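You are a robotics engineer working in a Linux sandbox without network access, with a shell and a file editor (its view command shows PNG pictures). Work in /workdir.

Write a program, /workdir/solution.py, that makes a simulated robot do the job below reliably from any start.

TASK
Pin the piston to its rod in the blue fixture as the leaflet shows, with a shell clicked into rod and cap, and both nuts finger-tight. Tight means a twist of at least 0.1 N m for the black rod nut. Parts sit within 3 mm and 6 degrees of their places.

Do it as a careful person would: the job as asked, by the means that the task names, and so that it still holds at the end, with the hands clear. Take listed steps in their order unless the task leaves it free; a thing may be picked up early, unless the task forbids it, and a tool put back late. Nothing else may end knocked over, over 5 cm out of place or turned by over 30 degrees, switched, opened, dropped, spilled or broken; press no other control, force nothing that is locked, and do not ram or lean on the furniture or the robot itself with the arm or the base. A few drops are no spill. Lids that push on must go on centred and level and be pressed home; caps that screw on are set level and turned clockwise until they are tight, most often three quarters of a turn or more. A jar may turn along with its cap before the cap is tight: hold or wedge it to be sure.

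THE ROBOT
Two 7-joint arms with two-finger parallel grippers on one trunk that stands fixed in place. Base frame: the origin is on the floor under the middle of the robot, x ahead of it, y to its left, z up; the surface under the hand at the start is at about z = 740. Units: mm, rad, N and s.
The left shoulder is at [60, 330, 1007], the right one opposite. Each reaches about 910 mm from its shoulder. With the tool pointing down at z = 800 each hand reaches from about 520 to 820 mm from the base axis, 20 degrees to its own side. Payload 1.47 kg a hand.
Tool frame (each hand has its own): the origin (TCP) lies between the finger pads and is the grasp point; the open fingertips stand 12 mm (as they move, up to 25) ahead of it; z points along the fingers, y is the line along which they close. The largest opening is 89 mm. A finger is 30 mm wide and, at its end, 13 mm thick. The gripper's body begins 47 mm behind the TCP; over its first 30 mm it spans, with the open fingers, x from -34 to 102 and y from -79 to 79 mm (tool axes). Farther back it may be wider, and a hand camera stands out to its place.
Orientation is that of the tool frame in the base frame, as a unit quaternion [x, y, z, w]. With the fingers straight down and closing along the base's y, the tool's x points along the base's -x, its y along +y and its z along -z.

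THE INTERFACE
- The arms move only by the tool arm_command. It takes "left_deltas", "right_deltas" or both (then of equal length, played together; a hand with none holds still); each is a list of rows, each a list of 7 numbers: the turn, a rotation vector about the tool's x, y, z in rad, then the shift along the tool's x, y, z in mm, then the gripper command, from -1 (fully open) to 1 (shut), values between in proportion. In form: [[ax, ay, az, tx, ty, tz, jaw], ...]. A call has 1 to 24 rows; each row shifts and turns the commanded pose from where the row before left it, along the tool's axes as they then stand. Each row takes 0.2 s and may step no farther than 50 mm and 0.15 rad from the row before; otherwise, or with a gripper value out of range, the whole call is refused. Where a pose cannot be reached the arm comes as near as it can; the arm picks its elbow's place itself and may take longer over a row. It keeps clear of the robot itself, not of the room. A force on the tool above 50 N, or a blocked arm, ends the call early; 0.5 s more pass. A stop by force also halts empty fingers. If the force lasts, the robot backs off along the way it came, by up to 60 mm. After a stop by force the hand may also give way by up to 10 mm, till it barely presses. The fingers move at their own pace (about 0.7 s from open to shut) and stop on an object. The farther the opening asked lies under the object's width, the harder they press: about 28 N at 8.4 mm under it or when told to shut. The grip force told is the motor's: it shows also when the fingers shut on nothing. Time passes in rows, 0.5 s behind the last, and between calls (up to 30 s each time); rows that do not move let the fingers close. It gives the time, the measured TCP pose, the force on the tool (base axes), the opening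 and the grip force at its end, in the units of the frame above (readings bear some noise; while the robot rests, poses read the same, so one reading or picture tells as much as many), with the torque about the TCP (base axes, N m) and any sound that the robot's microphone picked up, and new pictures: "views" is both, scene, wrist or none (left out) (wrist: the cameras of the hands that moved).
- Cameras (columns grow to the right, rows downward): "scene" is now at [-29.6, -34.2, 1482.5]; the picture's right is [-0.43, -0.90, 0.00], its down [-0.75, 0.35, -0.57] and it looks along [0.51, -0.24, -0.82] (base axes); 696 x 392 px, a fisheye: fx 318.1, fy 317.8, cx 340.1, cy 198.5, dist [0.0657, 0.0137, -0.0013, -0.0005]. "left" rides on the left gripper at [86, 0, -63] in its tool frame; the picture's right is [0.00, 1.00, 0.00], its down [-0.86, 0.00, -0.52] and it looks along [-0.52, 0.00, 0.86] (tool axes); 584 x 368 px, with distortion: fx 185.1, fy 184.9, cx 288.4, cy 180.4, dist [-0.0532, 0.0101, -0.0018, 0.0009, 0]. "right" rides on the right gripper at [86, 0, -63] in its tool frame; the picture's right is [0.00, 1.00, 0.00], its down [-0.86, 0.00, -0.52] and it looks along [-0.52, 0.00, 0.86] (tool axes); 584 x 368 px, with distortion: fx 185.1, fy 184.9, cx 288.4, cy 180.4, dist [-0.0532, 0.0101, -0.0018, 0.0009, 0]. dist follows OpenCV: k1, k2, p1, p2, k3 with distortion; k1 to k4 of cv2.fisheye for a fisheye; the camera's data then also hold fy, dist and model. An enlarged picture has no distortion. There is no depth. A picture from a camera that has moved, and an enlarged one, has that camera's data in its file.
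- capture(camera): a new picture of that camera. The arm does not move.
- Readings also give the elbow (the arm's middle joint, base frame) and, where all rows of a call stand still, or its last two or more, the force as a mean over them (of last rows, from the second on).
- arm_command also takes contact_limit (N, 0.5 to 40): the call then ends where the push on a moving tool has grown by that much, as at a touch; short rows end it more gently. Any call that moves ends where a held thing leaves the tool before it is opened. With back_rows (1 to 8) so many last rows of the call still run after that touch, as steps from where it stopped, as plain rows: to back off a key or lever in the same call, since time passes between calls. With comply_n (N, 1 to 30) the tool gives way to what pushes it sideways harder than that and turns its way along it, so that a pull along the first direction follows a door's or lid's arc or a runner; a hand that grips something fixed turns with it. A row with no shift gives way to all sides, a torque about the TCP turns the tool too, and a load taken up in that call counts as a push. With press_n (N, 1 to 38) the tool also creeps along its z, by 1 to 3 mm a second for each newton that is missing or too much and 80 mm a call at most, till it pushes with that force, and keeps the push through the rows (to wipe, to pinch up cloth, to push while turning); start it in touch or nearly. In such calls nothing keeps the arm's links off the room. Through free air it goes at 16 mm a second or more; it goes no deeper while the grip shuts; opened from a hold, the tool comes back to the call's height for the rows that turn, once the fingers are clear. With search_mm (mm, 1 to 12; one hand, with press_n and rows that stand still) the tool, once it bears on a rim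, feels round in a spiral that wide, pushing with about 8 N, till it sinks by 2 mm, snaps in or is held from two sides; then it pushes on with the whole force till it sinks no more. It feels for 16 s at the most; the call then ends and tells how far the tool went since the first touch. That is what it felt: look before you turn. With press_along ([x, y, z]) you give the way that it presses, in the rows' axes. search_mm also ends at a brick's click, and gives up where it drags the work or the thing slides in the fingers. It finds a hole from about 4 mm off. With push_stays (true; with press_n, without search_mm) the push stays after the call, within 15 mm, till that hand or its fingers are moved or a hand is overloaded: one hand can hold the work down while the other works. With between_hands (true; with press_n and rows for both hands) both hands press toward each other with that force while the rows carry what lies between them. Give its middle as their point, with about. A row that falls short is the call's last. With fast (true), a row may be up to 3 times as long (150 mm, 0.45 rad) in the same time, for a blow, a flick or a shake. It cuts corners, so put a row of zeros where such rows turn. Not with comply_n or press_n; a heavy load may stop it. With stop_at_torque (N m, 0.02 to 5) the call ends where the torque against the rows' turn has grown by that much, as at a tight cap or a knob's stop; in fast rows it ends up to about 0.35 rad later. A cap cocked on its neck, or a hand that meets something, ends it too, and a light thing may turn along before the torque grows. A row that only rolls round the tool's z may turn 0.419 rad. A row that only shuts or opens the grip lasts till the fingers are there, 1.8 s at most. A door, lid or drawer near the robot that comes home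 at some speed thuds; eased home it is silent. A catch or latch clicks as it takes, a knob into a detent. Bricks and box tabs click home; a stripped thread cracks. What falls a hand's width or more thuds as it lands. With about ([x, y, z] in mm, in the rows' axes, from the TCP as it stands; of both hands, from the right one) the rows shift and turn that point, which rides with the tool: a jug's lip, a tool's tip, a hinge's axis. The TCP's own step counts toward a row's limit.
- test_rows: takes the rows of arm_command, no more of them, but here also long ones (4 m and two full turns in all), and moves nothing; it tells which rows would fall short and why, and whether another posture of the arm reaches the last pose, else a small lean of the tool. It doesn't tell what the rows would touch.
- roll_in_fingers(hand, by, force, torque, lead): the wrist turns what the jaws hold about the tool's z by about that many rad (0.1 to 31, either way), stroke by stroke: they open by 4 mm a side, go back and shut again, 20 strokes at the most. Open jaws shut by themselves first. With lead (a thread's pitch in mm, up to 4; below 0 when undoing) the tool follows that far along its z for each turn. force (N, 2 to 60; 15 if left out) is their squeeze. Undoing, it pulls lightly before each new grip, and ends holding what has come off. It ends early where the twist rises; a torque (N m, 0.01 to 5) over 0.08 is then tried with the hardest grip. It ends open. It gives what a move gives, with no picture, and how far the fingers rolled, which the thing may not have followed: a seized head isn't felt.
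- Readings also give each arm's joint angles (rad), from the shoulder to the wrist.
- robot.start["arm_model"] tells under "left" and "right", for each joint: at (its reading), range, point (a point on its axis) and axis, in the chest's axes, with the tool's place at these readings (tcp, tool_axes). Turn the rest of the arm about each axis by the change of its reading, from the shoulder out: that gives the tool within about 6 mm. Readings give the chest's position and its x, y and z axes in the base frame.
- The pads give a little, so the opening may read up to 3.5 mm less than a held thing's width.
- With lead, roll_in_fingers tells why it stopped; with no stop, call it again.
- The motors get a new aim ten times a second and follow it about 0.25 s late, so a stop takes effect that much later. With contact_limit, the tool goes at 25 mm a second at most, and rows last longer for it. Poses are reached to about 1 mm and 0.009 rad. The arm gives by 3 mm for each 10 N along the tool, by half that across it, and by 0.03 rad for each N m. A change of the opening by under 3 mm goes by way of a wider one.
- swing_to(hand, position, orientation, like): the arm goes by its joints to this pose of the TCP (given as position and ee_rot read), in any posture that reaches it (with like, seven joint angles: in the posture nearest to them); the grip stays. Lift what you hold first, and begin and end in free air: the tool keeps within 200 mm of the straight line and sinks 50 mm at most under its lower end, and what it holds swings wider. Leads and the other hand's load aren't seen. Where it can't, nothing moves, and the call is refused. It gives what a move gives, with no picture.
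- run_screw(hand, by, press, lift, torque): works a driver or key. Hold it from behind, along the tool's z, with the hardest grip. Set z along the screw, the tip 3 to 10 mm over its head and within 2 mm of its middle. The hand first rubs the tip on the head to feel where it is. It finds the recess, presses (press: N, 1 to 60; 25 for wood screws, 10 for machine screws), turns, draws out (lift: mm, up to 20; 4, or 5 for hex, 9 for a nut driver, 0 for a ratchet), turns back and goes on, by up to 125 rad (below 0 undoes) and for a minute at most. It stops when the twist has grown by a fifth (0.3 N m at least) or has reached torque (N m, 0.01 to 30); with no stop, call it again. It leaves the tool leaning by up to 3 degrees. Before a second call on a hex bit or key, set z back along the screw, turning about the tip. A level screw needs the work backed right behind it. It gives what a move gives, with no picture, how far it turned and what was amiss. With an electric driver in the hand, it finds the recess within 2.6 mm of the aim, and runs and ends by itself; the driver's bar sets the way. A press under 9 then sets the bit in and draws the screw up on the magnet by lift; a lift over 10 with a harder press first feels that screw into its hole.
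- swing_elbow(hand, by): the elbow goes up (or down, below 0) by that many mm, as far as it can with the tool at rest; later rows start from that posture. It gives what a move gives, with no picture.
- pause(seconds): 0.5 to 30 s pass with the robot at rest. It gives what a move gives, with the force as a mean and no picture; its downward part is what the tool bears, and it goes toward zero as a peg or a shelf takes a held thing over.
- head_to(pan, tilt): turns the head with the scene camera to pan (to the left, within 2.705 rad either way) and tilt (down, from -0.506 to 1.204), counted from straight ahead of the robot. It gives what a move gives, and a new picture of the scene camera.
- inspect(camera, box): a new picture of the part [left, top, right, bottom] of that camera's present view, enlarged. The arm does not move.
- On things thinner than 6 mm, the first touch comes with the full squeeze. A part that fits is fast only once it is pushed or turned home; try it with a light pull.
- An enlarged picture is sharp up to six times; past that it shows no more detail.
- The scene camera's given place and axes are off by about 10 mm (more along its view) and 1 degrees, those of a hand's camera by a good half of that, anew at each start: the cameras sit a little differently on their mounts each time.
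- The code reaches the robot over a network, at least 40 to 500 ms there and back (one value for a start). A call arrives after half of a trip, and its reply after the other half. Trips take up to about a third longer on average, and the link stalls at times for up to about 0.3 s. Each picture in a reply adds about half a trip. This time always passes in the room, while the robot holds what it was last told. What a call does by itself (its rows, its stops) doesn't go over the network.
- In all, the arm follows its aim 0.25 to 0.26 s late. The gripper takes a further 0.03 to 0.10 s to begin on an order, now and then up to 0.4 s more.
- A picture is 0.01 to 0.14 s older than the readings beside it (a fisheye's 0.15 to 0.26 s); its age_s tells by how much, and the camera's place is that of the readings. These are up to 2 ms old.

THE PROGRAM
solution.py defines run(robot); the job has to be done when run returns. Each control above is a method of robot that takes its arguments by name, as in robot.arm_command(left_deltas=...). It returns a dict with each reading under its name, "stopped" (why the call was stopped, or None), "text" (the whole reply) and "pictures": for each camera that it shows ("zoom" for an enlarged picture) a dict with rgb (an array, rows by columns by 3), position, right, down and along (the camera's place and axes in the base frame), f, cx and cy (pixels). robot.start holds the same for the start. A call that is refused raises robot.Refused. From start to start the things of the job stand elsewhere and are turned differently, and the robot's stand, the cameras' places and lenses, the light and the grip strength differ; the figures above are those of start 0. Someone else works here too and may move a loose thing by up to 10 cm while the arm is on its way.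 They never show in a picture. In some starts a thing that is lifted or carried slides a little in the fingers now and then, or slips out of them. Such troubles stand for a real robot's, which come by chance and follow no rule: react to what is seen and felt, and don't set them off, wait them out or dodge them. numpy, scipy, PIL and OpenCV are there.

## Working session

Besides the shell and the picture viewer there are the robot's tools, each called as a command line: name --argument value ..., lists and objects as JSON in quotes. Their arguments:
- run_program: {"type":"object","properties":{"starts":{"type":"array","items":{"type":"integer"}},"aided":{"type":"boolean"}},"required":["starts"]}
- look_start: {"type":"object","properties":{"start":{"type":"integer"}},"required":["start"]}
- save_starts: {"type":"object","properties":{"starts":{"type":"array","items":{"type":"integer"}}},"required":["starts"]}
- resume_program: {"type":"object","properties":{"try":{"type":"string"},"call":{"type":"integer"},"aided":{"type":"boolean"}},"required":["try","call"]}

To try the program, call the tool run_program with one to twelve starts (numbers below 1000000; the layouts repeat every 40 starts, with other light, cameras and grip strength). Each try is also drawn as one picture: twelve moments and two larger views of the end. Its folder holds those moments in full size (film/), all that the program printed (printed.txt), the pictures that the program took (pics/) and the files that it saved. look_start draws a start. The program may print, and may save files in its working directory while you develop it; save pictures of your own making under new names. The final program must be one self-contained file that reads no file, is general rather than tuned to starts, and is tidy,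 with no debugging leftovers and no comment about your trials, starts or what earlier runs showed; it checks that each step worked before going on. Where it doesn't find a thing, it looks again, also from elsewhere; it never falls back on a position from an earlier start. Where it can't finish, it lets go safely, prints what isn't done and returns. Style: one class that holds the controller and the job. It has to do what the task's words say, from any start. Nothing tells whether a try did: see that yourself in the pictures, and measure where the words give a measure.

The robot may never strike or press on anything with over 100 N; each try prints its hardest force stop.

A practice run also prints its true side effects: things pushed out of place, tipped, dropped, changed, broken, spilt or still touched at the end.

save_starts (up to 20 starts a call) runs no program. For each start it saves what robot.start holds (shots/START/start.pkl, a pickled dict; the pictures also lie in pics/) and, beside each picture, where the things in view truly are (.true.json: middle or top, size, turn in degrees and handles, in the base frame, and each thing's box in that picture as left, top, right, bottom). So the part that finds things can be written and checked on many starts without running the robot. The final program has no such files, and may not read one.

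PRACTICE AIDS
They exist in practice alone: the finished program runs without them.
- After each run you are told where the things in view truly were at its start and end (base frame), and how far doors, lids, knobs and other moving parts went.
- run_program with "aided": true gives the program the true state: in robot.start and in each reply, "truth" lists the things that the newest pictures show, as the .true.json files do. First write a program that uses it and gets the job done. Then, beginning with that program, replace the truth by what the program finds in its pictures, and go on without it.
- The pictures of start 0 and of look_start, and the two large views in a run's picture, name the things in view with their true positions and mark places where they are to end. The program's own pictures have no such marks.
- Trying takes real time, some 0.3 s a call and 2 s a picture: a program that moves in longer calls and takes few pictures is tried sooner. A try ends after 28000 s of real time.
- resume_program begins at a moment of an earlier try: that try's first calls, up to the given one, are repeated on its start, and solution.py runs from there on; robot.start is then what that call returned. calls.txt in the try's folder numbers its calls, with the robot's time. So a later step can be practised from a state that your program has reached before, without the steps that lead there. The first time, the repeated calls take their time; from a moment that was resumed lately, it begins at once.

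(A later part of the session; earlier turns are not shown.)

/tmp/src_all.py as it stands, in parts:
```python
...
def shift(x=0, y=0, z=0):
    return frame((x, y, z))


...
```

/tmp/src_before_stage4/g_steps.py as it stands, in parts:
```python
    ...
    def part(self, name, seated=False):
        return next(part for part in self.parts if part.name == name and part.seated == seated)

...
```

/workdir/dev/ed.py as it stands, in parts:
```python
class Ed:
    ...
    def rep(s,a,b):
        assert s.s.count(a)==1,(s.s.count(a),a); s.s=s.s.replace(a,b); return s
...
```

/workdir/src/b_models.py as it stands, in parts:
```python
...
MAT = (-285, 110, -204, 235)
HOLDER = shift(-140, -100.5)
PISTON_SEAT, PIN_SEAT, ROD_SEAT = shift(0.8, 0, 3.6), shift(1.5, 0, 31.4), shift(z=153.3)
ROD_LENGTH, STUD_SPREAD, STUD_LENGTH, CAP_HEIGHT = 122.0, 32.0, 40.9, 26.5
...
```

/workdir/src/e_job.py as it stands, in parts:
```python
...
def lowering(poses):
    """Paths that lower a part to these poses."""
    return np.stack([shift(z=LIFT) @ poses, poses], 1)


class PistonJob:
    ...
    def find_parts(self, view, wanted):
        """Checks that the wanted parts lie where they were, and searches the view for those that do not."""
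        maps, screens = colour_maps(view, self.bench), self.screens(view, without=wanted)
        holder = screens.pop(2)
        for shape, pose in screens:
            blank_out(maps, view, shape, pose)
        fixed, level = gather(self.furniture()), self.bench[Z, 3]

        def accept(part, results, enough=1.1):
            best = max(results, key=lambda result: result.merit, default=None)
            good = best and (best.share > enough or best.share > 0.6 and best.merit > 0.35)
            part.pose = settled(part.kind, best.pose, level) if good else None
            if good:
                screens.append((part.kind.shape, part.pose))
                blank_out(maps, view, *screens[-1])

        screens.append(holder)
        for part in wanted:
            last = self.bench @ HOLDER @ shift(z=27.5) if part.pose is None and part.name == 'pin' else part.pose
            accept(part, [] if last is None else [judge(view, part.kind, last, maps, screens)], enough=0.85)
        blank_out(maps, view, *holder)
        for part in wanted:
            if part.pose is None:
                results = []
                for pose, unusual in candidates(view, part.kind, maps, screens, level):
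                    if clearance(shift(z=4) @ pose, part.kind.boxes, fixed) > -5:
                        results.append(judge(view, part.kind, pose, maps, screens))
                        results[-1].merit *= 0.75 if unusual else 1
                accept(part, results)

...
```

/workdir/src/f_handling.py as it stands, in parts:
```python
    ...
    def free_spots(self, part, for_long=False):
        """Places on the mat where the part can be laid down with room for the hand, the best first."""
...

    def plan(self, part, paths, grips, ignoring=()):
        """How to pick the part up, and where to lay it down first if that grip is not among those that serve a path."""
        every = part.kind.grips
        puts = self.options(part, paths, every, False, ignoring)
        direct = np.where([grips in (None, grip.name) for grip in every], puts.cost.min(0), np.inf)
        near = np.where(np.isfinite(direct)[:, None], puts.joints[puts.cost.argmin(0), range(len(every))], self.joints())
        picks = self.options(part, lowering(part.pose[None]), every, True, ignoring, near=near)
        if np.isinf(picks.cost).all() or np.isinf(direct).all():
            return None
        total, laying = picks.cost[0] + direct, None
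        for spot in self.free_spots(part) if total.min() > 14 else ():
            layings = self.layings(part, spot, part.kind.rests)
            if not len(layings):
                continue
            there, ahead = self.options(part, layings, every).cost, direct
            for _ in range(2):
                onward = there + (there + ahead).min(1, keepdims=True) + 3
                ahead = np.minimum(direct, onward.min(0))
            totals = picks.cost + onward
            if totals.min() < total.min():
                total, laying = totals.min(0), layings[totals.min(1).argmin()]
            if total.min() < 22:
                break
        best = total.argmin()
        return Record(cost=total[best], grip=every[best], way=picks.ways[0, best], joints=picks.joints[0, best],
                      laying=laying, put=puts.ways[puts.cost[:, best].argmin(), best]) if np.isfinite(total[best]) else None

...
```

```bash
cd /workdir && cat > /tmp/e1.py <<'EOF'
exec(open('/workdir/dev/ed.py').read())
with Ed('b_models.py') as e:
    e.rep("HOLDER = shift(-140, -100.5)\n", "HOLDER, PIN_REST = shift(-140, -100.5), shift(-140, -100.5, 27.5)\n")
with Ed('f_handling.py') as e:
    e.rep('''    def plan(self, part, paths, grips, ignoring=()):''', '''    def regrip_places(self, part):
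        """Sets of paths that put the part down for another grip; for the pin, its own holder comes first."""
        if part is self.pin:
            yield lowering((self.bench @ PIN_REST)[None])
        yield from filter(len, (self.layings(part, spot, part.kind.rests) for spot in self.free_spots(part)))

    def plan(self, part, paths, grips, ignoring=()):''')
    e.rep('''        for spot in self.free_spots(part) if total.min() > 14 else ():
            layings = self.layings(part, spot, part.kind.rests)
            if not len(layings):
                continue
''', '''        for layings in self.regrip_places(part) if total.min() > 14 else ():
''')
with Ed('e_job.py') as e:
    e.rep("self.bench @ HOLDER @ shift(z=27.5)", "self.bench @ PIN_REST")
EOF
python3 /tmp/e1.py; cat dev/off.py; cat src/c_vision.py
```

```text
exec(open('/workdir/dev/fake.py').read())
import traceback
def desc(T):
    z=T[:3,2]; x=T[:3,0]; return f"t{np.degrees(np.arccos(np.clip(-z[2],-1,1))):.0f}a{np.degrees(np.arctan2(z[1],z[0])) if z[2]>-.999 else np.degrees(np.arctan2(x[1],x[0])):.0f}{'U' if x[2]>-.01 else 'D'}"
LAST={}
_bent=bent_swings
def bent_swings(*a): LAST['bow']=a[-1]; return _bent(*a)
class Off(PistonJob):
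    line=''
    def note(s,*a): pass
    def survey(s):
        s.face(apply(s.bench,(-190,30,0)),[(0, tilt, distance) for distance in (450, 410, 370) for tilt in (15, 5)]); s.set_gap(89); s.surveyed=True; return []
    def measure(s,part,spread,*a,**k):
        if part is s.held: part.in_hand=twist(s.random.normal(0,[.3,.1,.3,.002,.006,.002]))@part.in_hand
        return Record(in_hand=part.in_hand,pose=s.load() if part is s.held else part.pose,share=.9,count=500)
    def pick(s,part,plan):
        s.robot.want=plan.grip.width; s.line+=f' {getattr(plan,"cost",0):.0f}{plan.grip.name[:2]}:{desc(plan.way[1])}'+('>L' if getattr(plan,'laying',1) is not None else '>'+desc(plan.put[-2])); super().pick(part,plan)
    def set_gap(s,gap):
        s.robot.width=getattr(s.robot,'want',None) if gap==0 else None
        s.robot.want=None if gap==0 else getattr(s.robot,'want',None)
        super().set_gap(gap)
    def feel(s,target,limit,step=1.5):
        if limit==8 and s.held and s.held.name=='piston': target=s.aim(s.bench@PISTON_SEAT)
        s.go([target],20); s.snapped=True; return False
    def press(s,*a,**k): s.reply['text']='it sank'
    def swing(s,*p):
        if s.held and len(p)>2 and 'bow' in LAST: s.line+=f" b{LAST['bow'].round().astype(int).tolist()}".replace(', ',',')
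        super().swing(*p)
    def detour(s,a,b,w,m):
        LAST.clear()
        t=time.time(); r=super().detour(a,b,w,m); s.line+=f' {"D" if s.held else "d"}{0 if r is None else 2}'+('' if m==14 else f'({m})'); return r
def job(s):
    j=Off(Fake(s)); j.bench=bench0(s); TP=true_parts(truth0(s))
    for p in list(j.parts):
        k=[i for i,(n,T) in enumerate(TP) if n==p.name]
        if k: p.pose=TP.pop(k[0])[1]
        else: p.pose=None
    return j
def whole(s):
    j=job(s); t0=time.time()
    for label, step in [('room', j.make_room), ('piston', j.seat_piston), ('rod', j.seat_rod), ('pin', j.seat_pin), ('push', j.push_pin), ('shell1', j.line_rod), ('shell2', j.line_cap), ('cap', j.seat_cap),
                            ('nut1', lambda: j.screw_nut('left')), ('nut2', lambda: j.screw_nut('right')), ('nut3', lambda: j.screw_nut('left'))]:
        j.line+=' |'+label
        for k in range(4):
            try:
                if j.held: j.robot.want=j.grip.width
                j.recover(); j.survey(); step(); break
            except Exception as e:
                j.line+=' TROUBLE '+repr(e)+traceback.format_exc()[-400:]*(not isinstance(e,RuntimeError)); j.distrust_grip()
        else:
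            j.line+=' FAIL'; break
    print(s,j.line,f'{time.time()-t0:.0f}s n{j.robot.n}',flush=True); return j


# ---------------------------------------------------------------- pictures

def colour_channels(rgb):
    """Brightness, redness and yellowness, on scales that make differences independent of the exposure."""
    light = np.log(cv2.GaussianBlur(rgb.astype(np.float32), (0, 0), 0.8) + 20)
    return np.dstack([light.mean(2), 2 * (light[..., 0] - light[..., 1]), 2 * (light[..., 1] - light[..., 2])])


def make_view(picture, correction, gap):
    """A picture of the hand's camera, with the corrected camera pose."""
    given = squared(picture['position'], [picture[axis] for axis in ('right', 'down', 'along')])
    return Record(rgb=picture['rgb'], channels=colour_channels(picture['rgb']), f=picture['f'],
                  centre=(picture['cx'], picture['cy']), bend=picture.get('dist'), given=given,
                  camera=given @ correction, tool=given @ inv(CAMERA), gap=round(gap, 1), ridges={})


def project(view, points):
    local = apply(inv(view.camera), points)
    flat = local[..., :2] / np.maximum(local[..., 2:], 1e-3)
    if view.bend is not None:
        square = np.minimum((flat ** 2).sum(-1, keepdims=True), 9)
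        flat = flat * (1 + view.bend[0] * square + view.bend[1] * square ** 2)
    return flat * view.f + view.centre


def inside(view, pixels, border=4):
    return ((pixels > border) & (pixels < np.array(view.rgb.shape[1::-1]) - 1 - border)).all(-1)


def sample(image, pixels, how=cv2.INTER_LINEAR):
    pixels = pixels.astype(np.float32)
    return cv2.remap(image, pixels[..., 0], pixels[..., 1], how, borderMode=cv2.BORDER_REPLICATE)


def magnification(view, point):
    """Pixels for each mm at that point."""
    return view.f / max(apply(inv(view.camera), point)[Z], 20)


def expected_edges(view, shape, pose, step, screens):
    """Where the shape's edges should show: their points, pixels and normals in the picture."""
    points, directions = outline(shape, pose, view.camera[:3, 3], step, screens)
    pixels = project(view, points)
    along = project(view, points + 0.1 * directions) - pixels
    normals = along[:, ::-1] * (-1, 1) / np.maximum(norm(along, axis=1), 1e-9)[:, None]
    keep = inside(view, pixels)
    return points[keep], pixels[keep], normals[keep]


def nearest_edges(view, pixels, normals, reach):
    """For each expected edge: how far along its normal the likeliest real one lies, and how strong that is."""
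    steps = np.arange(-int(reach) - 3, int(reach) + 4)
    across = pixels[:, None] + steps[:, None] * normals[:, None]
    along = normals[:, None, ::-1] * (1.5, -1.5)
    profile = sum(sample(view.channels, across + side * along, cv2.INTER_CUBIC) for side in (-1, 0, 1)) / 3
    slope = norm(profile[:, 2:] - profile[:, :-2], axis=2) / 2
    before, here, after = slope[:, :-2], slope[:, 1:-1], slope[:, 2:]
    peak = (here >= before) & (here > after) & (here > 0.012)
    place = np.where(peak, steps[2:-2] + 0.5 * (before - after) / np.minimum(before - 2 * here + after, -1e-9), 0)
    merit = peak * np.minimum(here, 0.1) ** 0.7 * np.exp(-2 * (place / reach) ** 2)
    best = np.arange(len(pixels)), merit.argmax(1)
    return place[best], here[best] * peak[best]


def ridge_maps(view, shrink):
    """Edge strength in twelve directions, in a picture shrunk by that factor."""
    if shrink not in view.ridges:
        small = cv2.GaussianBlur(view.channels, (0, 0), 0.5 * shrink)[::shrink, ::shrink]
        down, right = np.gradient(small, axis=(0, 1))
        slopes = np.array([norm(np.cos(a) * right + np.sin(a) * down, axis=2) for a in np.arange(12) * np.pi / 12])
        ridges = np.maximum(slopes - 1.5 * np.roll(slopes, 6, axis=0) - 0.01, 0)
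        view.ridges[shrink] = (ridges / (ridges + 0.06)).astype(np.float32)
    return view.ridges[shrink]


def slide(view, shape, pose, reach, screens=(), plane=None):
    """Slides the shape (within the plane that has this normal) to where its edges fit best. Gives pose and merit."""
    middle = apply(pose, shape.points.mean(0))
    scale = magnification(view, middle)
    shrink = max(2, int(round(0.8 * scale)))
    size = norm(np.ptp(shape.points, axis=0))
    _, pixels, normals = expected_edges(view, shape, pose, max(1.5, size / 30), screens)
    if len(pixels) < 12:
        return pose, 0.0
    ridges, span = ridge_maps(view, shrink), int(reach * scale / shrink) + 1
    columns, rows = np.round(pixels / shrink).astype(int).T
    directions = np.round(np.arctan2(normals[:, 1], normals[:, 0]) * 12 / np.pi).astype(int) % 12
    total = np.zeros((2 * span + 1, 2 * span + 1), np.float32)
    for direction, row, column in zip(directions, rows, columns):
        top, left = max(0, span - row), max(0, span - column)
        window = ridges[direction, row - span + top:row + span + 1, column - span + left:column + span + 1]
        total[top:top + window.shape[0], left:left + window.shape[1]] += window
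    row, column = np.unravel_index(total.argmax(), total.shape)
    pixel = project(view, middle) + shrink * np.array([column - span, row - span])
    eye, ray = view.camera[:3, 3], view.camera[:3, :3] @ np.r_[(pixel - view.centre) / view.f, 1]
    plane = ray if plane is None else plane
    return frame(eye + ray * ((middle - eye) @ plane) / (ray @ plane) - middle) @ pose, total.max() / len(pixels)


def fit(views, shape, pose, spread, screens=(), basis=None, reaches=(1.6, 0.9, 0.5, 0.4)):
    """Refines a pose on the edges in the views.

    spread tells how far (mm, degrees) the pose may be off along and about the axes of basis. The result holds the
    pose, the share of the expected edges that were found, how many there were, and the weight of the measurement.
    """
    middle = apply(pose, shape.points.mean(0))
    basis = frame(middle) if basis is None else basis
    prior = np.diag(1 / np.r_[spread[:3], np.radians(spread[3:])] ** 2)
    size = norm(np.ptp(shape.points, axis=0))
    step, credit = np.clip(size / 70, 0.5, 2), min(12 * size, 1500)
    total, result = np.zeros(6), Record(pose=pose, share=0.0, count=0, weight=np.zeros((6, 6)))
    for reach in reaches:
        slopes, misses, strengths, limits = [], [], [], []
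        for view in views:
            points, pixels, normals = expected_edges(view, shape, result.pose, step, screens(view))
            if len(points) < 12:
                continue
            scale = magnification(view, middle)
            miss, strength = nearest_edges(view, pixels, normals, max(reach * scale, 2))
            local = apply(inv(view.camera), points)
            push = np.c_[normals, -(normals * local[:, :2]).sum(1) / local[:, 2]] * view.f / local[:, 2:] / scale
            push = push @ view.camera[:3, :3].T @ basis[:3, :3]
            slopes.append(np.c_[push, np.cross(apply(inv(basis), points), push)])
            misses.append(miss / scale)
            strengths.append(strength)
            limits.append(np.full(len(miss), max(0.45, 1.3 / scale)))
        if not slopes:
            return result
        slopes, misses, strengths, limits = map(np.concatenate, (slopes, misses, strengths, limits))
        change = np.zeros(6)
        for _ in range(5):
            trust = np.minimum(strengths / 0.06, 1) / (1 + ((misses - slopes @ change) / (reach / 2.5)) ** 2)
            weighted = slopes.T * trust * credit / max(len(trust), 100)
            change = np.linalg.solve(weighted @ slopes + prior, weighted @ misses - prior @ total)
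        total += change
        found = (strengths > 0.02) & (abs(misses - slopes @ change) < limits)
        result = Record(pose=basis @ twist(total) @ inv(basis) @ pose, share=found.mean(), count=len(found),
                        weight=weighted @ slopes)
    return result


def find_mat(view):
    """Where the fixture stands, judged by the red mat; None if no mat shows."""
    cell, rim = 4, 8
    xs, ys = np.arange(100, 1000, cell), np.arange(-900, 300, cell)
    points = np.stack(np.broadcast_arrays(xs[:, None], ys, TABLE), -1)
    pixels = project(view, points)
    light, red, _ = np.moveaxis(sample(view.channels, pixels), -1, 0)
    votes = np.where(red > 0.4, 1, -1) * (inside(view, pixels) & (light > np.log(55)))
    mat = np.ones(((MAT[1] - MAT[0]) // cell, (MAT[3] - MAT[2]) // cell))
    pattern = np.pad(mat, rim, constant_values=-1).astype(np.float32)
    merit = cv2.matchTemplate(votes.astype(np.float32), pattern, cv2.TM_CCORR)
    i, j = np.unravel_index(merit.argmax(), merit.shape)
    return shift(xs[i + rim] - MAT[0], ys[j + rim] - MAT[2], TABLE) if merit.max() > 0.35 * mat.size else None


def solve_camera(sightings, fingers, bench):
    """The camera's true place on the hand and the fixture's pose, from fits of the fixture and the fingers.

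    Each fit is a (view, result) pair whose weight refers to the axes of the thing that was fitted.
    """
    def whitener(result, noise):
        scatter = inv(result.weight + 1e-3 * np.eye(6)) + np.diag(np.repeat(noise, 3) ** 2)
        return inv(np.linalg.cholesky(scatter))

    def errors(values):
        correction, fixture = twist(values[:6]), bench @ twist(values[6:])
        rows = [values / np.array([8, 8, 8, 0.015, 0.015, 0.015, 50, 50, 0.3, 1e-4, 1e-4, 0.05])]
        for pairs, noise in ((sightings, (0.3, 0.0007)), (fingers, (0.1, 0.002))):
            for view, result in pairs:
                seen = view.given @ correction @ inv(view.camera) @ result.pose
                rows.append(whitener(result, noise) @ untwist(inv(view.tool if pairs is fingers else fixture) @ seen))
        return np.concatenate(rows)

    bench = frame((*bench[:2, 3], TABLE)) @ turn(Z, np.degrees(untwist(bench)[5]))
    values = np.zeros(12)
    for _ in range(4):
        now = errors(values)
        slopes = np.array([errors(values + 1e-5 * unit) - now for unit in np.eye(12)]).T / 1e-5
        values -= np.linalg.lstsq(slopes, now, rcond=None)[0]
    return twist(values[:6]), bench @ twist(values[6:]), np.sqrt(np.mean(errors(values) ** 2))


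def join_views(views):
    """One picture made of enlarged ones that were taken from the same place."""
    f = max(view.f for view in views)
    corners = np.concatenate([(np.array([(0, 0), view.rgb.shape[1::-1]]) - view.centre) * f / view.f for view in views])
    centre, size = -corners.min(0), tuple(np.ptp(corners, axis=0).astype(int).tolist())
    total = 0
    for view in views:
        scale = f / view.f
        rows, columns = (np.minimum(np.arange(n), np.arange(n)[::-1]) + 1e-3 for n in view.rgb.shape[:2])
        weighted = np.dstack([view.rgb, np.ones(view.rgb.shape[:2])]) * np.minimum(rows[:, None], columns)[..., None]
        total = total + cv2.warpAffine(weighted, np.c_[scale * np.eye(2), centre - scale * np.array(view.centre)], size)
    rgb = (total[..., :3] / np.maximum(total[..., 3:], 1e-6)).astype(np.uint8)
    return Record(**{**vars(views[0]), 'rgb': rgb, 'channels': colour_channels(rgb), 'f': f, 'centre': centre,
                     'ridges': {}})


def silhouette(view, shape, pose, grow):
    """A window of the picture, the pixels in it that the shape covers, and these grown by so many pixels."""
    pixels = np.round(project(view, apply(pose, shape.points))).astype(np.int32)
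    low = np.clip(pixels.min(0) - grow, 0, np.array(view.rgb.shape[1::-1]) - 1)
    high = np.clip(pixels.max(0) + grow + 1, low + 1, view.rgb.shape[1::-1])
    mask = np.zeros((high - low)[::-1], np.uint8)
    for corners in (pixels - low).astype(np.int32)[shape.faces]:
        cv2.fillConvexPoly(mask, corners, 1)
    return np.s_[low[1]:high[1], low[0]:high[0]], mask > 0, cv2.dilate(mask, np.ones((2 * grow + 1,) * 2)) > 0


def blank_out(maps, view, shape, pose):
    window, _, grown = silhouette(view, shape, pose, 3)
    for marks in maps.values():
        marks[window][grown] = 0


def on_plane(view, pixels, level):
    """Where the rays through the pixels meet a level plane."""
    rays = np.insert((pixels - view.centre) / view.f, 2, 1, axis=-1) @ view.camera[:3, :3].T
    return view.camera[:3, 3] + rays * (level - view.camera[Z, 3]) / np.minimum(rays[..., 2:], -1e-3)


def colour_maps(view, bench):
    """Where steel and copper stand out against the table, where they could, and how little each pixel is like mat."""
    pixels = np.dstack(np.indices(view.rgb.shape[:2])[::-1])
    x, y, _ = np.moveaxis(apply(inv(bench), on_plane(view, pixels, bench[Z, 3])), -1, 0)
    free = (view.rgb.any(-1) & (x > MAT[0] + 2) & (x < MAT[1] - 2) & (y > MAT[2] + 2)
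            & (y < np.where(abs(x) < 43, 316, 276)))
    on_mat, beside = free & (y < MAT[3] - 2), free & (y > MAT[3] + 18)
    mat = np.median(view.channels[on_mat & (view.channels[..., 1] > 0.4)], 0)
    light, red, yellow = np.moveaxis(view.channels - mat, -1, 0)
    dark = light < (np.median(light[beside]) if beside.any() else 0.4) - 0.25
    copper = free & (red > -0.4) & (yellow > 0.27)
    shown = on_mat | (free & dark) | copper
    steel = shown & (red < -0.35)
    pale = np.clip(1.25 * np.minimum(light, 0) - 5 * red - 0.6, -0.6, 1)
    return dict(steel=steel, copper=copper, both=steel | copper, shown=shown, mat=on_mat, pale=pale)


def judge(view, kind, pose, maps, screens):
    """Fits a part that stands on something level, and rates how well its edges and its colour are borne out."""
    result = fit([view], kind.shape, pose, (3, 3, 0.2, 0.2, 0.2, 6), lambda _: screens,
                 reaches=(*np.geomspace(max(3, kind.size / 30), 2, 3), 1.3, 1))
    window, body, grown = silhouette(view, kind.shape, result.pose, 6)
    colour, shown, rim = maps[kind.colour][window], maps['shown'][window], grown & ~body
    cover = (colour & body).sum() / max((shown & body).sum(), 0.5 * body.sum(), 1)
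    result.merit = result.share * cover * (1 - (colour & rim).sum() / max(rim.sum(), 1))
    return result


def candidates(view, kind, maps, screens, level):
    """Likely poses of a part on the table, in any of the ways that it can rest."""
    size = kind.size * view.f / (view.camera[Z, 3] - level)
    near, around = (cv2.blur(maps[kind.colour].astype(np.float32), (int(share * size),) * 2) for share in (0.6, 1.4))
    density = near - around
    for _ in range(kind.spots):
        row, column = np.unravel_index(density.argmax(), density.shape)
        if density[row, column] < 0.04:
            return
        cv2.circle(density, (int(column), int(row)), int(0.6 * size), 0, -1)
        for rank, rest in enumerate(kind.rests + kind.falls):
            middle = apply(rest, kind.middle)
            spot = on_plane(view, np.array([column, row]), level + middle[Z]) - (0, 0, middle[Z])
            tries = [slide(view, kind.shape, frame(spot) @ turn(Z, yaw) @ shift(*-middle[:2]) @ rest, 0.3 * kind.size,
                           screens, plane=np.eye(3)[Z]) for yaw in headings(kind, rest, min(15, 900 / kind.size))]
            for pose, _ in sorted(tries, key=lambda found: -found[1])[:2]:
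                yield pose, rank


def without(view, things):
    """The view with these (shape, pose) pairs blacked out."""
    rgb = view.rgb.copy()
    for thing in things:
        blank_out(dict(rgb=rgb), view, *thing)
    return Record(**{**vars(view), 'rgb': rgb, 'ridges': {}})


def changes(view, earlier, level):
    """Positive where the view differs from an earlier one from that place, negative where not, 0 where unknown."""
    there = project(earlier, on_plane(view, np.dstack(np.indices(view.rgb.shape[:2])[::-1]), level))
    old, near = sample(earlier.channels, there), np.ones((5, 5))
    old += np.median(view.channels - old, (0, 1))
    excess = np.maximum(view.channels - cv2.dilate(old, near), cv2.erode(old, near) - view.channels).max(2)
    known = sample(earlier.rgb, there).any(2) & view.rgb.any(2) & inside(earlier, there)
    return np.clip(10 * (excess - 0.18), -0.6, 1) * cv2.erode(known.astype(np.uint8), near, iterations=2)


def tumble(views, marks, kind, bench, random):
    """Poses, turned any way, in which a part covers most of what is marked in the views, each with its mean mark."""
    corners = kind.shape.points[kind.shape.faces] - kind.middle
    areas = norm(np.cross(corners[:, 1] - corners[:, 0], corners[:, 2] - corners[:, 0]), axis=1) / 2
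    skin = random.dirichlet((1, 1, 1), (500, 1)) @ corners[random.choice(len(areas), 500, p=areas / areas.sum())]
    shrinks = [np.sqrt(areas.sum() / 500) * view.f / (view.camera[Z, 3] - bench[Z, 3]) for view in views]
    marks = [np.pad(cv2.resize(mark.astype(np.float32), None, None, 1 / shrink, 1 / shrink, cv2.INTER_AREA), 1)
             for mark, shrink in zip(marks, shrinks)]

    def covered(points, maps):
        total = count = 0
        for view, mark, shrink in zip(views, maps, shrinks):
            pixels = (project(view, points) / shrink + 1).astype(int)
            cells = np.sort(np.ravel_multi_index((pixels[..., 1], pixels[..., 0]), mark.shape, mode='clip'))
            fresh = np.diff(cells, prepend=-1) != 0
            total, count = total + (mark.ravel()[cells] * fresh).sum(-1), count + fresh.sum(-1)
        return total, count

    spots = apply(bench, random.uniform((-295, -227, 0), (170, 320, 180), (300000, 1, 3)))
    merit = covered(spots, [np.sqrt(cv2.GaussianBlur(mark.clip(0), (0, 0), 3)) for mark in marks])[0]
    for _ in range(6):
        places, turns = spots[[merit.argmax()] * 100, 0], Rotation.from_quat(random.normal(size=(100, 4))).as_matrix()
        merit[norm(spots[:, 0] - places[0], axis=1) < 15 + 0.25 * kind.size] = 0
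        for keep, spread in zip(np.geomspace(100, 5, 20).round().astype(int), np.geomspace(0.6, 0.05, 20)):
            size = len(places), 600 // len(places), 6
            steps = random.normal(0, spread, size) * (random.random(size) < 0.6)
            steps[:, 0] = 0
            places = places[:, None] + 0.2 * kind.size * steps[..., :3]
            turns = turns[:, None] @ Rotation.from_rotvec(steps[..., 3:].reshape(-1, 3)).as_matrix().reshape(
                len(turns), -1, 3, 3)
            total, count = covered(skin[:, 0] @ turns.swapaxes(2, 3) + places[:, :, None], marks)
            chains = np.argsort(-total.max(1))[:keep]
            best = chains, total.argmax(1)[chains]
            places, turns = places[best], turns[best]
        for place, axes, cover in zip(places, turns, (total / count)[best]):
            yield frame(place, axes) @ frame(-kind.middle), cover
```

```bash
cd /workdir && cat src/a_geometry.py | sed -n 1,236p; cat src/d_arm.py
```

```text
"""Pins the piston to its rod in the blue fixture, clicks in both shells, fits the cap and tightens the nuts.

The right arm does the work. Its camera is calibrated on the fixture and on its own fingers, parts are located by
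fitting the edges of their models to enlarged pictures, and every grip and way is checked against a box model of
the bench. Poses are 4 x 4 matrices; lengths are in mm.
"""
from functools import lru_cache
from types import SimpleNamespace as Record

import cv2
import numpy as np
from numpy.linalg import inv, norm
from scipy.spatial.transform import Rotation

X, Y, Z = 0, 1, 2


# ---------------------------------------------------------------- poses

def frame(position=(0, 0, 0), axes=np.eye(3)):
    pose = np.eye(4)
    pose[:3, :3], pose[:3, 3] = axes, position
    return pose


def squared(position, axes):
    """The pose with these x, y and z axes, made exactly square."""
    return frame(position, Rotation.from_matrix(np.transpose(axes)).as_matrix())


def shift(x=0, y=0, z=0):
    return frame((x, y, z))


def twist(step):
    return frame(step[:3], Rotation.from_rotvec(step[3:]).as_matrix())


def untwist(pose):
    return np.r_[pose[:3, 3], Rotation.from_matrix(pose[:3, :3]).as_rotvec()]


def compound(step, pose):
    """The pose shifted, and turned about its own origin, by a step that is given in the outer axes."""
    return frame(pose[:3, 3] + step[:3], twist(step)[:3, :3] @ pose[:3, :3])


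def turn(axis, degrees):
    return twist(np.eye(6)[3 + axis] * np.radians(degrees))


def apply(pose, points):
    return np.asarray(points, float) @ pose[:3, :3].T + pose[:3, 3]


def offset(a, b):
    """Distance in mm and angle in degrees between two poses."""
    step = untwist(inv(a) @ b)
    return norm(step[:3]), np.degrees(norm(step[3:]))


def hand_axes(azimuth, tilt):
    """Tool pointing down with its camera toward the azimuth, then tilted to point that way."""
    return turn(Z, azimuth) @ turn(Y, -tilt) @ turn(X, 180)


def densify(ways, step, angle=0.12):
    """Fills ways (count x corners x 4 x 4) with poses no farther apart than step and angle."""
    poses = [ways[:, 0]]
    for a, b in zip(ways.swapaxes(0, 1)[:-1], ways.swapaxes(0, 1)[1:]):
        slide = b[:, :3, 3] - a[:, :3, 3]
        spin = Rotation.from_matrix(a[:, :3, :3].swapaxes(1, 2) @ b[:, :3, :3]).as_rotvec()
        count = int(max(norm(slide, axis=1).max() / step, norm(spin, axis=1).max() / angle)) + 1
        for share in np.arange(1, count + 1) / count:
            pose = a.copy()
            pose[:, :3, :3] = a[:, :3, :3] @ Rotation.from_rotvec(share * spin).as_matrix()
            pose[:, :3, 3] += share * slide
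            poses.append(pose)
    return np.stack(poses, 1)


# ---------------------------------------------------------------- boxes, for keeping clear of things

def block(x0, x1, y0, y1, z0, z1, pose=np.eye(4), margin=0):
    low, high = np.array([x0, y0, z0], float), np.array([x1, y1, z1], float)
    return pose @ frame((low + high) / 2), abs(high - low) / 2 + margin


def block_pair(x0, x1, y0, y1, z0, z1, margin=0):
    return [block(x0, x1, side * y0, side * y1, z0, z1, margin=margin) for side in (1, -1)]


def blocks(items):
    return Record(pose=np.array([pose for pose, _ in items]), half=np.array([half for _, half in items]))


def gather(placed):
    """One set of boxes from (boxes, pose) pairs."""
    return Record(pose=np.concatenate([pose @ boxes.pose for boxes, pose in placed]),
                  half=np.concatenate([boxes.half for boxes, _ in placed]))


def point_distance(points, boxes):
    """Distance of every point (... x 3) from every box (last axis of the result)."""
    axes = boxes.pose[:, :3, :3]
    local = points @ axes.transpose(1, 0, 2).reshape(3, -1) - (boxes.pose[:, None, :3, 3] @ axes).ravel()
    beyond = np.maximum(abs(local) - boxes.half.ravel(), 0).reshape(*points.shape[:-1], -1, 3)
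    return np.sqrt(np.einsum('...i,...i', beyond, beyond))


def separation(pose_a, half_a, pose_b, half_b):
    """Widest gap between paired boxes along any separating axis; negative where they overlap."""
    axes_a = pose_a[:, :3, :3].swapaxes(1, 2)
    rotation = axes_a @ pose_b[:, :3, :3]
    centre = (axes_a @ (pose_b[:, :3, 3] - pose_a[:, :3, 3])[..., None])
    own, other = np.broadcast_to(np.eye(3), rotation.shape), rotation.swapaxes(1, 2)
    axes = np.concatenate([own, other, np.cross(own[:, :, None], other[:, None]).reshape(-1, 9, 3)], 1)
    length = norm(axes, axis=2)
    gaps = (abs(axes @ centre) - abs(axes) @ half_a[..., None] - abs(axes @ rotation) @ half_b[..., None])[..., 0]
    return np.where(length > 1e-3, gaps / np.maximum(length, 1e-3), -np.inf).max(1)


def clearance(poses, moving, fixed, far=20.0):
    """Least gap (up to far) between the moving boxes, put at each of the poses, and the fixed ones."""
    flat = poses.reshape(-1, 4, 4)
    least = np.full(len(flat), float(far))
    for first in range(0, len(flat), 500):
        placed = flat[first:first + 500, None] @ moving.pose
        reach = norm(moving.half, axis=1)[:, None] + far
        which, a, b = np.nonzero(point_distance(placed[..., :3, 3], fixed) < reach)
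        gaps = separation(placed[which, a], moving.half[a], fixed.pose[b], fixed.half[b])
        np.minimum.at(least, first + which, gaps)
    return least.reshape(poses.shape[:-2])


# ---------------------------------------------------------------- meshes, for finding things in pictures

def loft(rings, closed=False):
    """Skin over equally long rings of points; open ends get lids."""
    rings = np.asarray(rings, float)
    count, size = rings.shape[:2]
    faces = []
    for i in range(count if closed else count - 1):
        for j in range(size):
            a, b = i * size + j, i * size + (j + 1) % size
            c, d = (i + 1) % count * size + (j + 1) % size, (i + 1) % count * size + j
            faces += [(a, b, c), (a, c, d)]
    if not closed:
        last = (count - 1) * size
        for j in range(1, size - 1):
            faces += [(0, j + 1, j), (last, last + j, last + j + 1)]
    points, faces = rings.reshape(-1, 3), np.array(faces)
    return points, faces if np.linalg.det(points[faces]).sum() > 0 else faces[:, ::-1]


def prism(outline, axis, low, high):
    return loft([np.insert(np.array(outline, float), axis, level, axis=1) for level in (low, high)])


def cuboid(x0, x1, y0, y1, z0, z1):
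    return prism([(x0, y0), (x1, y0), (x1, y1), (x0, y1)], Z, z0, z1)


def lathe(profile, axis, centre=(0, 0), arc=None, count=24):
    """A closed (radius, height) profile turned about an axis."""
    radius, height = np.array(profile, float).T
    angles = np.linspace(*np.radians(arc), count + 1) if arc else np.arange(count) * 2 * np.pi / count
    return loft([np.insert(np.outer(radius, (np.cos(a), np.sin(a))) + centre, axis, height, axis=1)
                 for a in angles], closed=not arc)


def tube(inner, outer, low, high, axis, centre=(0, 0), arc=None, count=24):
    return lathe([(inner, low), (outer, low), (outer, high), (inner, high)], axis, centre, arc, count)


def post(profile, centre=(0, 0), count=16):
    """An upright solid with the given (radius, height) sections."""
    angles = np.arange(count) * 2 * np.pi / count
    circle = np.c_[np.cos(angles), np.sin(angles)]
    return loft([np.insert(radius * circle + centre, Z, height, axis=1) for radius, height in profile])


def band(pairs, half_width):
    """A solid between pairs of (y, z) points, reaching half_width to both sides along x."""
    return loft([[(-half_width, *a), (half_width, *a), (half_width, *b), (-half_width, *b)] for a, b in pairs])


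def mirrored(pieces, axis):
    flip = np.where(np.arange(3) == axis, -1.0, 1.0)
    return pieces + [(points * flip, faces[:, ::-1]) for points, faces in pieces]


def mesh(pieces):
    """Joins pieces and lists their edges, each with the two faces that meet in it."""
    starts = np.cumsum([0] + [len(points) for points, _ in pieces])
    points = np.concatenate([points for points, _ in pieces])
    faces = np.concatenate([faces + start for (_, faces), start in zip(pieces, starts)])
    normals = np.cross(points[faces[:, 1]] - points[faces[:, 0]], points[faces[:, 2]] - points[faces[:, 0]])
    normals /= np.maximum(norm(normals, axis=1), 1e-9)[:, None]
    sides = np.concatenate([faces[:, [0, 1]], faces[:, [1, 2]], faces[:, [2, 0]]])
    order = np.argsort(sides.min(1) * len(points) + sides.max(1), kind='stable')
    edges, meeting = sides[order][::2], (order % len(faces)).reshape(-1, 2)
    bend = (normals[meeting[:, 0]] * normals[meeting[:, 1]]).sum(1)
    keep = bend < 0.9999
    return Record(points=points, faces=faces, normals=normals, edges=edges[keep], meeting=meeting[keep],
                  sharp=bend[keep] < 0.8, level=(normals * points[faces[:, 0]]).sum(1))


def hidden(shape, eye, points):
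    """Which of the points the shape hides from the eye."""
    corners = shape.points[shape.faces[shape.normals @ eye > shape.level + 1e-3]] - eye
    sides = np.cross(corners[:, [1, 2, 0]], corners[:, [2, 0, 1]])
    sides /= np.minimum((sides[:, 0] * corners[:, 0]).sum(1), -1e-6)[:, None, None]
    rays = (points - eye).T.astype(np.float32)
    a, b, c = (sides[:, i].astype(np.float32) @ rays for i in range(3))
    return ((np.minimum(np.minimum(a, b), c) > 0) & (a + b + c > 1 + 0.4 / norm(rays, axis=0))).any(0)


def outline(shape, pose, eye, step, screens=()):
    """Points and directions along the edges that the eye sees past the screens, which are (shape, pose) pairs."""
    local_eye = apply(inv(pose), eye)
    first, second = (shape.normals @ local_eye > shape.level)[shape.meeting].T
    edges = shape.edges[(first != second) | (shape.sharp & first)]
    start = shape.points[edges[:, 0]]
    span = shape.points[edges[:, 1]] - start
    length = norm(span, axis=1)
    count = (length / step + np.arange(len(edges)) * 0.618 % 1).astype(int)
    which = np.repeat(np.arange(len(edges)), count)
    share = (np.arange(len(which)) - (np.cumsum(count) - count)[which] + 0.5) / count[which]
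    points = apply(pose, start[which] + share[:, None] * span[which])
    directions = span[which] / length[which, None] @ pose[:3, :3].T
    for screen, place in [(shape, pose), *screens]:
        back = inv(place)
        seen = ~hidden(screen, apply(back, eye), apply(back, points))
        points, directions = points[seen], directions[seen]
    return points, directions


# ---------------------------------------------------------------- the arm

def make_arm(start):
    model, chest = start['arm_model']['right'], squared(start['chest position'], start['chest axes'])
    axes = np.array(model['axis']) @ chest[:3, :3].T
    axes /= norm(axes, axis=1)[:, None]
    tool = squared(model['tcp'], model['tool_axes'])
    return Record(at=np.array(model['at']), limits=np.array(model['range']), points=apply(chest, model['point']),
                  axes=axes, cross=np.cross(np.eye(3), axes[:, None]), tool=chest @ tool)


def forward(arm, joints):
    """Tool pose, joint points, joint axes and Jacobian (lengths in units of 300 mm) for each set of joint angles."""
    rotation, origin = np.tile(np.eye(3), (len(joints), 1, 1)), np.zeros((len(joints), 3))
    points, axes = np.empty((2, len(joints), 7, 3))
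    for i, (angle, cross) in enumerate(zip((joints - arm.at).T[..., None, None], arm.cross)):
        points[:, i], axes[:, i] = rotation @ arm.points[i] + origin, rotation @ arm.axes[i]
        rotation = rotation @ (np.eye(3) + np.sin(angle) * cross + (1 - np.cos(angle)) * (cross @ cross))
        origin = points[:, i] - rotation @ arm.points[i]
    tool = np.tile(np.eye(4), (len(joints), 1, 1))
    tool[:, :3, :3], tool[:, :3, 3] = rotation, origin
    tool = tool @ arm.tool
    jacobian = np.concatenate([np.cross(axes, tool[:, None, :3, 3] - points) / 300, axes], 2).swapaxes(1, 2)
    return tool, points, axes, jacobian


def pursue(arm, joints, targets, rounds):
    """Moves the joints toward the targets by the least change, as the robot does. Gives joints and the miss in mm."""
    for _ in range(rounds):
        tool, _, _, jacobian = forward(arm, joints)
        spin = Rotation.from_matrix(targets[:, :3, :3] @ tool[:, :3, :3].swapaxes(1, 2)).as_rotvec()
        error = np.c_[(targets[:, :3, 3] - tool[:, :3, 3]) / 300, spin]
        back = jacobian.swapaxes(1, 2)
        change = (back @ np.linalg.solve(jacobian @ back + 2e-4 * np.eye(6), error[..., None]))[..., 0]
        joints = joints + change * np.minimum(1, 0.5 / (abs(change).max(1, keepdims=True) + 1e-9))
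    return joints, 300 * norm(error, axis=1)


def follow(arm, joints, ways):
    """The joint angles along each of the dense ways, and where the arm keeps to it."""
    track, kept = [], []
    for targets in ways.swapaxes(0, 1):
        joints, miss = pursue(arm, joints, targets, 2)
        track.append(joints)
        kept.append(miss < 8)
    return np.stack(track, 1), np.stack(kept, 1)


def filled_in(corners, count=36):
    """Each series of postures with so many steps in all between its corners."""
    legs = np.linspace(corners[:, :-1], corners[:, 1:], max(1, count // (corners.shape[1] - 1)), False, axis=2)
    return np.concatenate([legs.reshape(len(corners), -1, 7), corners[:, -1:]], 1)


def bent_swings(arm, starts, ends, point, bow):
    """Postures from each start to its end, such that a point that rides with the tool goes straight but for a bow."""
    count = int(np.clip(abs(ends - starts).max() / 0.4, 2, 9)) + 1
    joints, shares = np.linspace(starts, ends, count, axis=1).reshape(-1, 7), np.linspace(0, 1, count)[:, None]
    first, last = (forward(arm, some)[0][:, None, :3] @ np.r_[point, 1] for some in (starts, ends))
    aims = (first + shares * (last - first) + np.sqrt(4 * shares * (1 - shares)) * bow).reshape(-1, 3)
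    for share in (0.4, 0.7, 1, 1, 1):
        tool, points, axes, _ = forward(arm, joints)
        places = tool[:, :3] @ np.r_[point, 1]
        slopes = np.cross(axes, places[:, None] - points)
        pull = np.linalg.solve(slopes.swapaxes(1, 2) @ slopes + 400 * np.eye(3), (aims - places)[..., None])
        joints = joints + share * (slopes @ pull)[..., 0]
    return joints.reshape(-1, count, 7)


def postures(arm, targets):
    """Several sets of joint angles for each target (elbow in five places, wrist both ways), and which reach it."""
    wrist = targets[:, :3, 3] - 250 * targets[:, :3, Z] - arm.points[0]
    seeds = np.array([(*shoulder, 1.6, *hand) for hand in ((0, 1.2, 0), (2.2, -0.6, 0), (-2.2, -0.6, 0))
                      for shoulder in ((0, 0.2, 0), (1, 0.6, -0.9), (-1, 0.6, 0.9), (-1, -0.6, 0.9), (1, -0.5, -0.9))])
    joints = (seeds + np.arctan2(wrist[:, Y], wrist[:, X])[:, None, None] * np.eye(7)[0]).reshape(-1, 7)
    targets = np.repeat(targets, len(seeds), axis=0)
    rest = forward(arm, joints)[0][:, :3, :3].swapaxes(1, 2) @ targets[:, :3, :3]
    joints[:, 6] = np.arctan2(rest[:, 1, 0] - rest[:, 0, 1], rest[:, 0, 0] + rest[:, 1, 1])
    joints, miss = pursue(arm, joints, targets, 14)
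    joints[:, ::2] = (joints[:, ::2] + np.pi) % (2 * np.pi) - np.pi
    return joints.reshape(-1, len(seeds), 7), (miss < 1).reshape(-1, len(seeds))


def ease(arm, joints, obstacles):
    """Room for the links, travel in the joints and agility: 0 where they run out, 1 where they are ample."""
    flat = joints.reshape(-1, 7)
    if len(flat) > 600:
        batches = [ease(arm, flat[first:first + 600], obstacles) for first in range(0, len(flat), 600)]
        return np.concatenate(batches, 1).reshape(3, *joints.shape[:-1])
    tool, points, axes, jacobian = forward(arm, flat)
    elbow, wrist, flange = points[:, 3], points[:, 4], points[:, 6]
    forearm, aside = [wrist - back * axes[:, 4] for back in (80, 160, 240)], -70 * axes[:, 3]
    links = np.stack([elbow, elbow + aside, (elbow + forearm[2]) / 2 + aside, forearm[2] + aside, *forearm,
                      wrist - 40 * axes[:, 5], wrist + 25 * axes[:, 5], flange - 95 * axes[:, 6],
                      flange - 30 * axes[:, 6]], 1)
    room = (point_distance(links, obstacles).min(2) - (70, 72, 72, 72, 72, 62, 62, 57, 62, 57, 45)).min(1)
    hand = (tool[:, None] @ np.array([[0, 0, -10, 1], [95, 0, -80, 1], [0, 55, -65, 1], [0, -55, -65, 1],
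                                      [0, 0, -130, 1]])[..., None])[..., :3, 0]
    upper = np.stack([arm.points[0] + share * (points[:, 2] - arm.points[0]) for share in (0, 0.35, 0.7)], 1)
    column = np.broadcast_to(arm.points[0] - np.outer((80, 170, 260), (0, 0, 1)), upper.shape)
    for outer, inner, apart in ((hand, np.concatenate([upper, column, links[:, 3:7]], 1), 85),
                                (links[:, 7:], np.concatenate([upper, column], 1), 115),
                                (links[:, 4:9], arm.points[0] + 70 * axes[:, 1:2], 143)):
        room = np.minimum(room, norm(outer[:, :, None] - inner[:, None], axis=3).min((1, 2)) - apart)
    travel = np.minimum(flat - arm.limits[:, 0], arm.limits[:, 1] - flat).min(1)
    agility = np.sqrt(np.maximum(np.linalg.eigvalsh(jacobian @ jacobian.swapaxes(1, 2))[:, 0], 0))
    margins = (room - 5) / 50, (travel - 0.12) / 0.45, (agility - 0.08) / 0.15
    return np.array(margins).reshape(3, *joints.shape[:-1])


def strain(arm, joints, obstacles, least):
    """How awkward each posture is; infinite where it leaves less than the least margin."""
    margins = ease(arm, joints, obstacles)
    return np.where(margins.min(0) < least, np.inf, 3 * (np.maximum(1 - margins, 0) ** 2).sum(0))


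def best_postures(arm, ways, obstacles, near, least=0.05):
    """For each way, the cost of the easiest posture in which the arm can follow it, and its first joint angles.

    The ways lie close together, so those that end turned alike are rated once.
    """
    _, distinct, alike = np.unique(np.round(ways[:, -1, :3, :3].reshape(-1, 9) + 1e-4, 1), True, True, axis=0)
    joints, reached = postures(arm, ways[distinct, -1])
    cost = np.where(reached, strain(arm, joints, obstacles, least), np.inf)
    extra = 0.35 * norm(joints - np.broadcast_to(near, (len(ways), 7))[distinct, None], axis=2) + 0.25 * abs(joints[..., 4])
    cost[np.argsort(np.argsort(cost + extra)) >= 4] = np.inf
    way, seed = np.nonzero(np.isfinite(cost))
    if len(way):
        track, kept = follow(arm, joints[way, seed], densify(ways[distinct, ::-1], 35)[way])
        joints[way, seed] = track[:, -1]
        cost[way, seed] = np.where(kept, strain(arm, track, obstacles, least), np.inf).max(1)
    best = alike, (cost + extra).argmin(1)[alike]
    return (cost + extra)[best], pursue(arm, joints[best], ways[:, 0], 3)[0]
```

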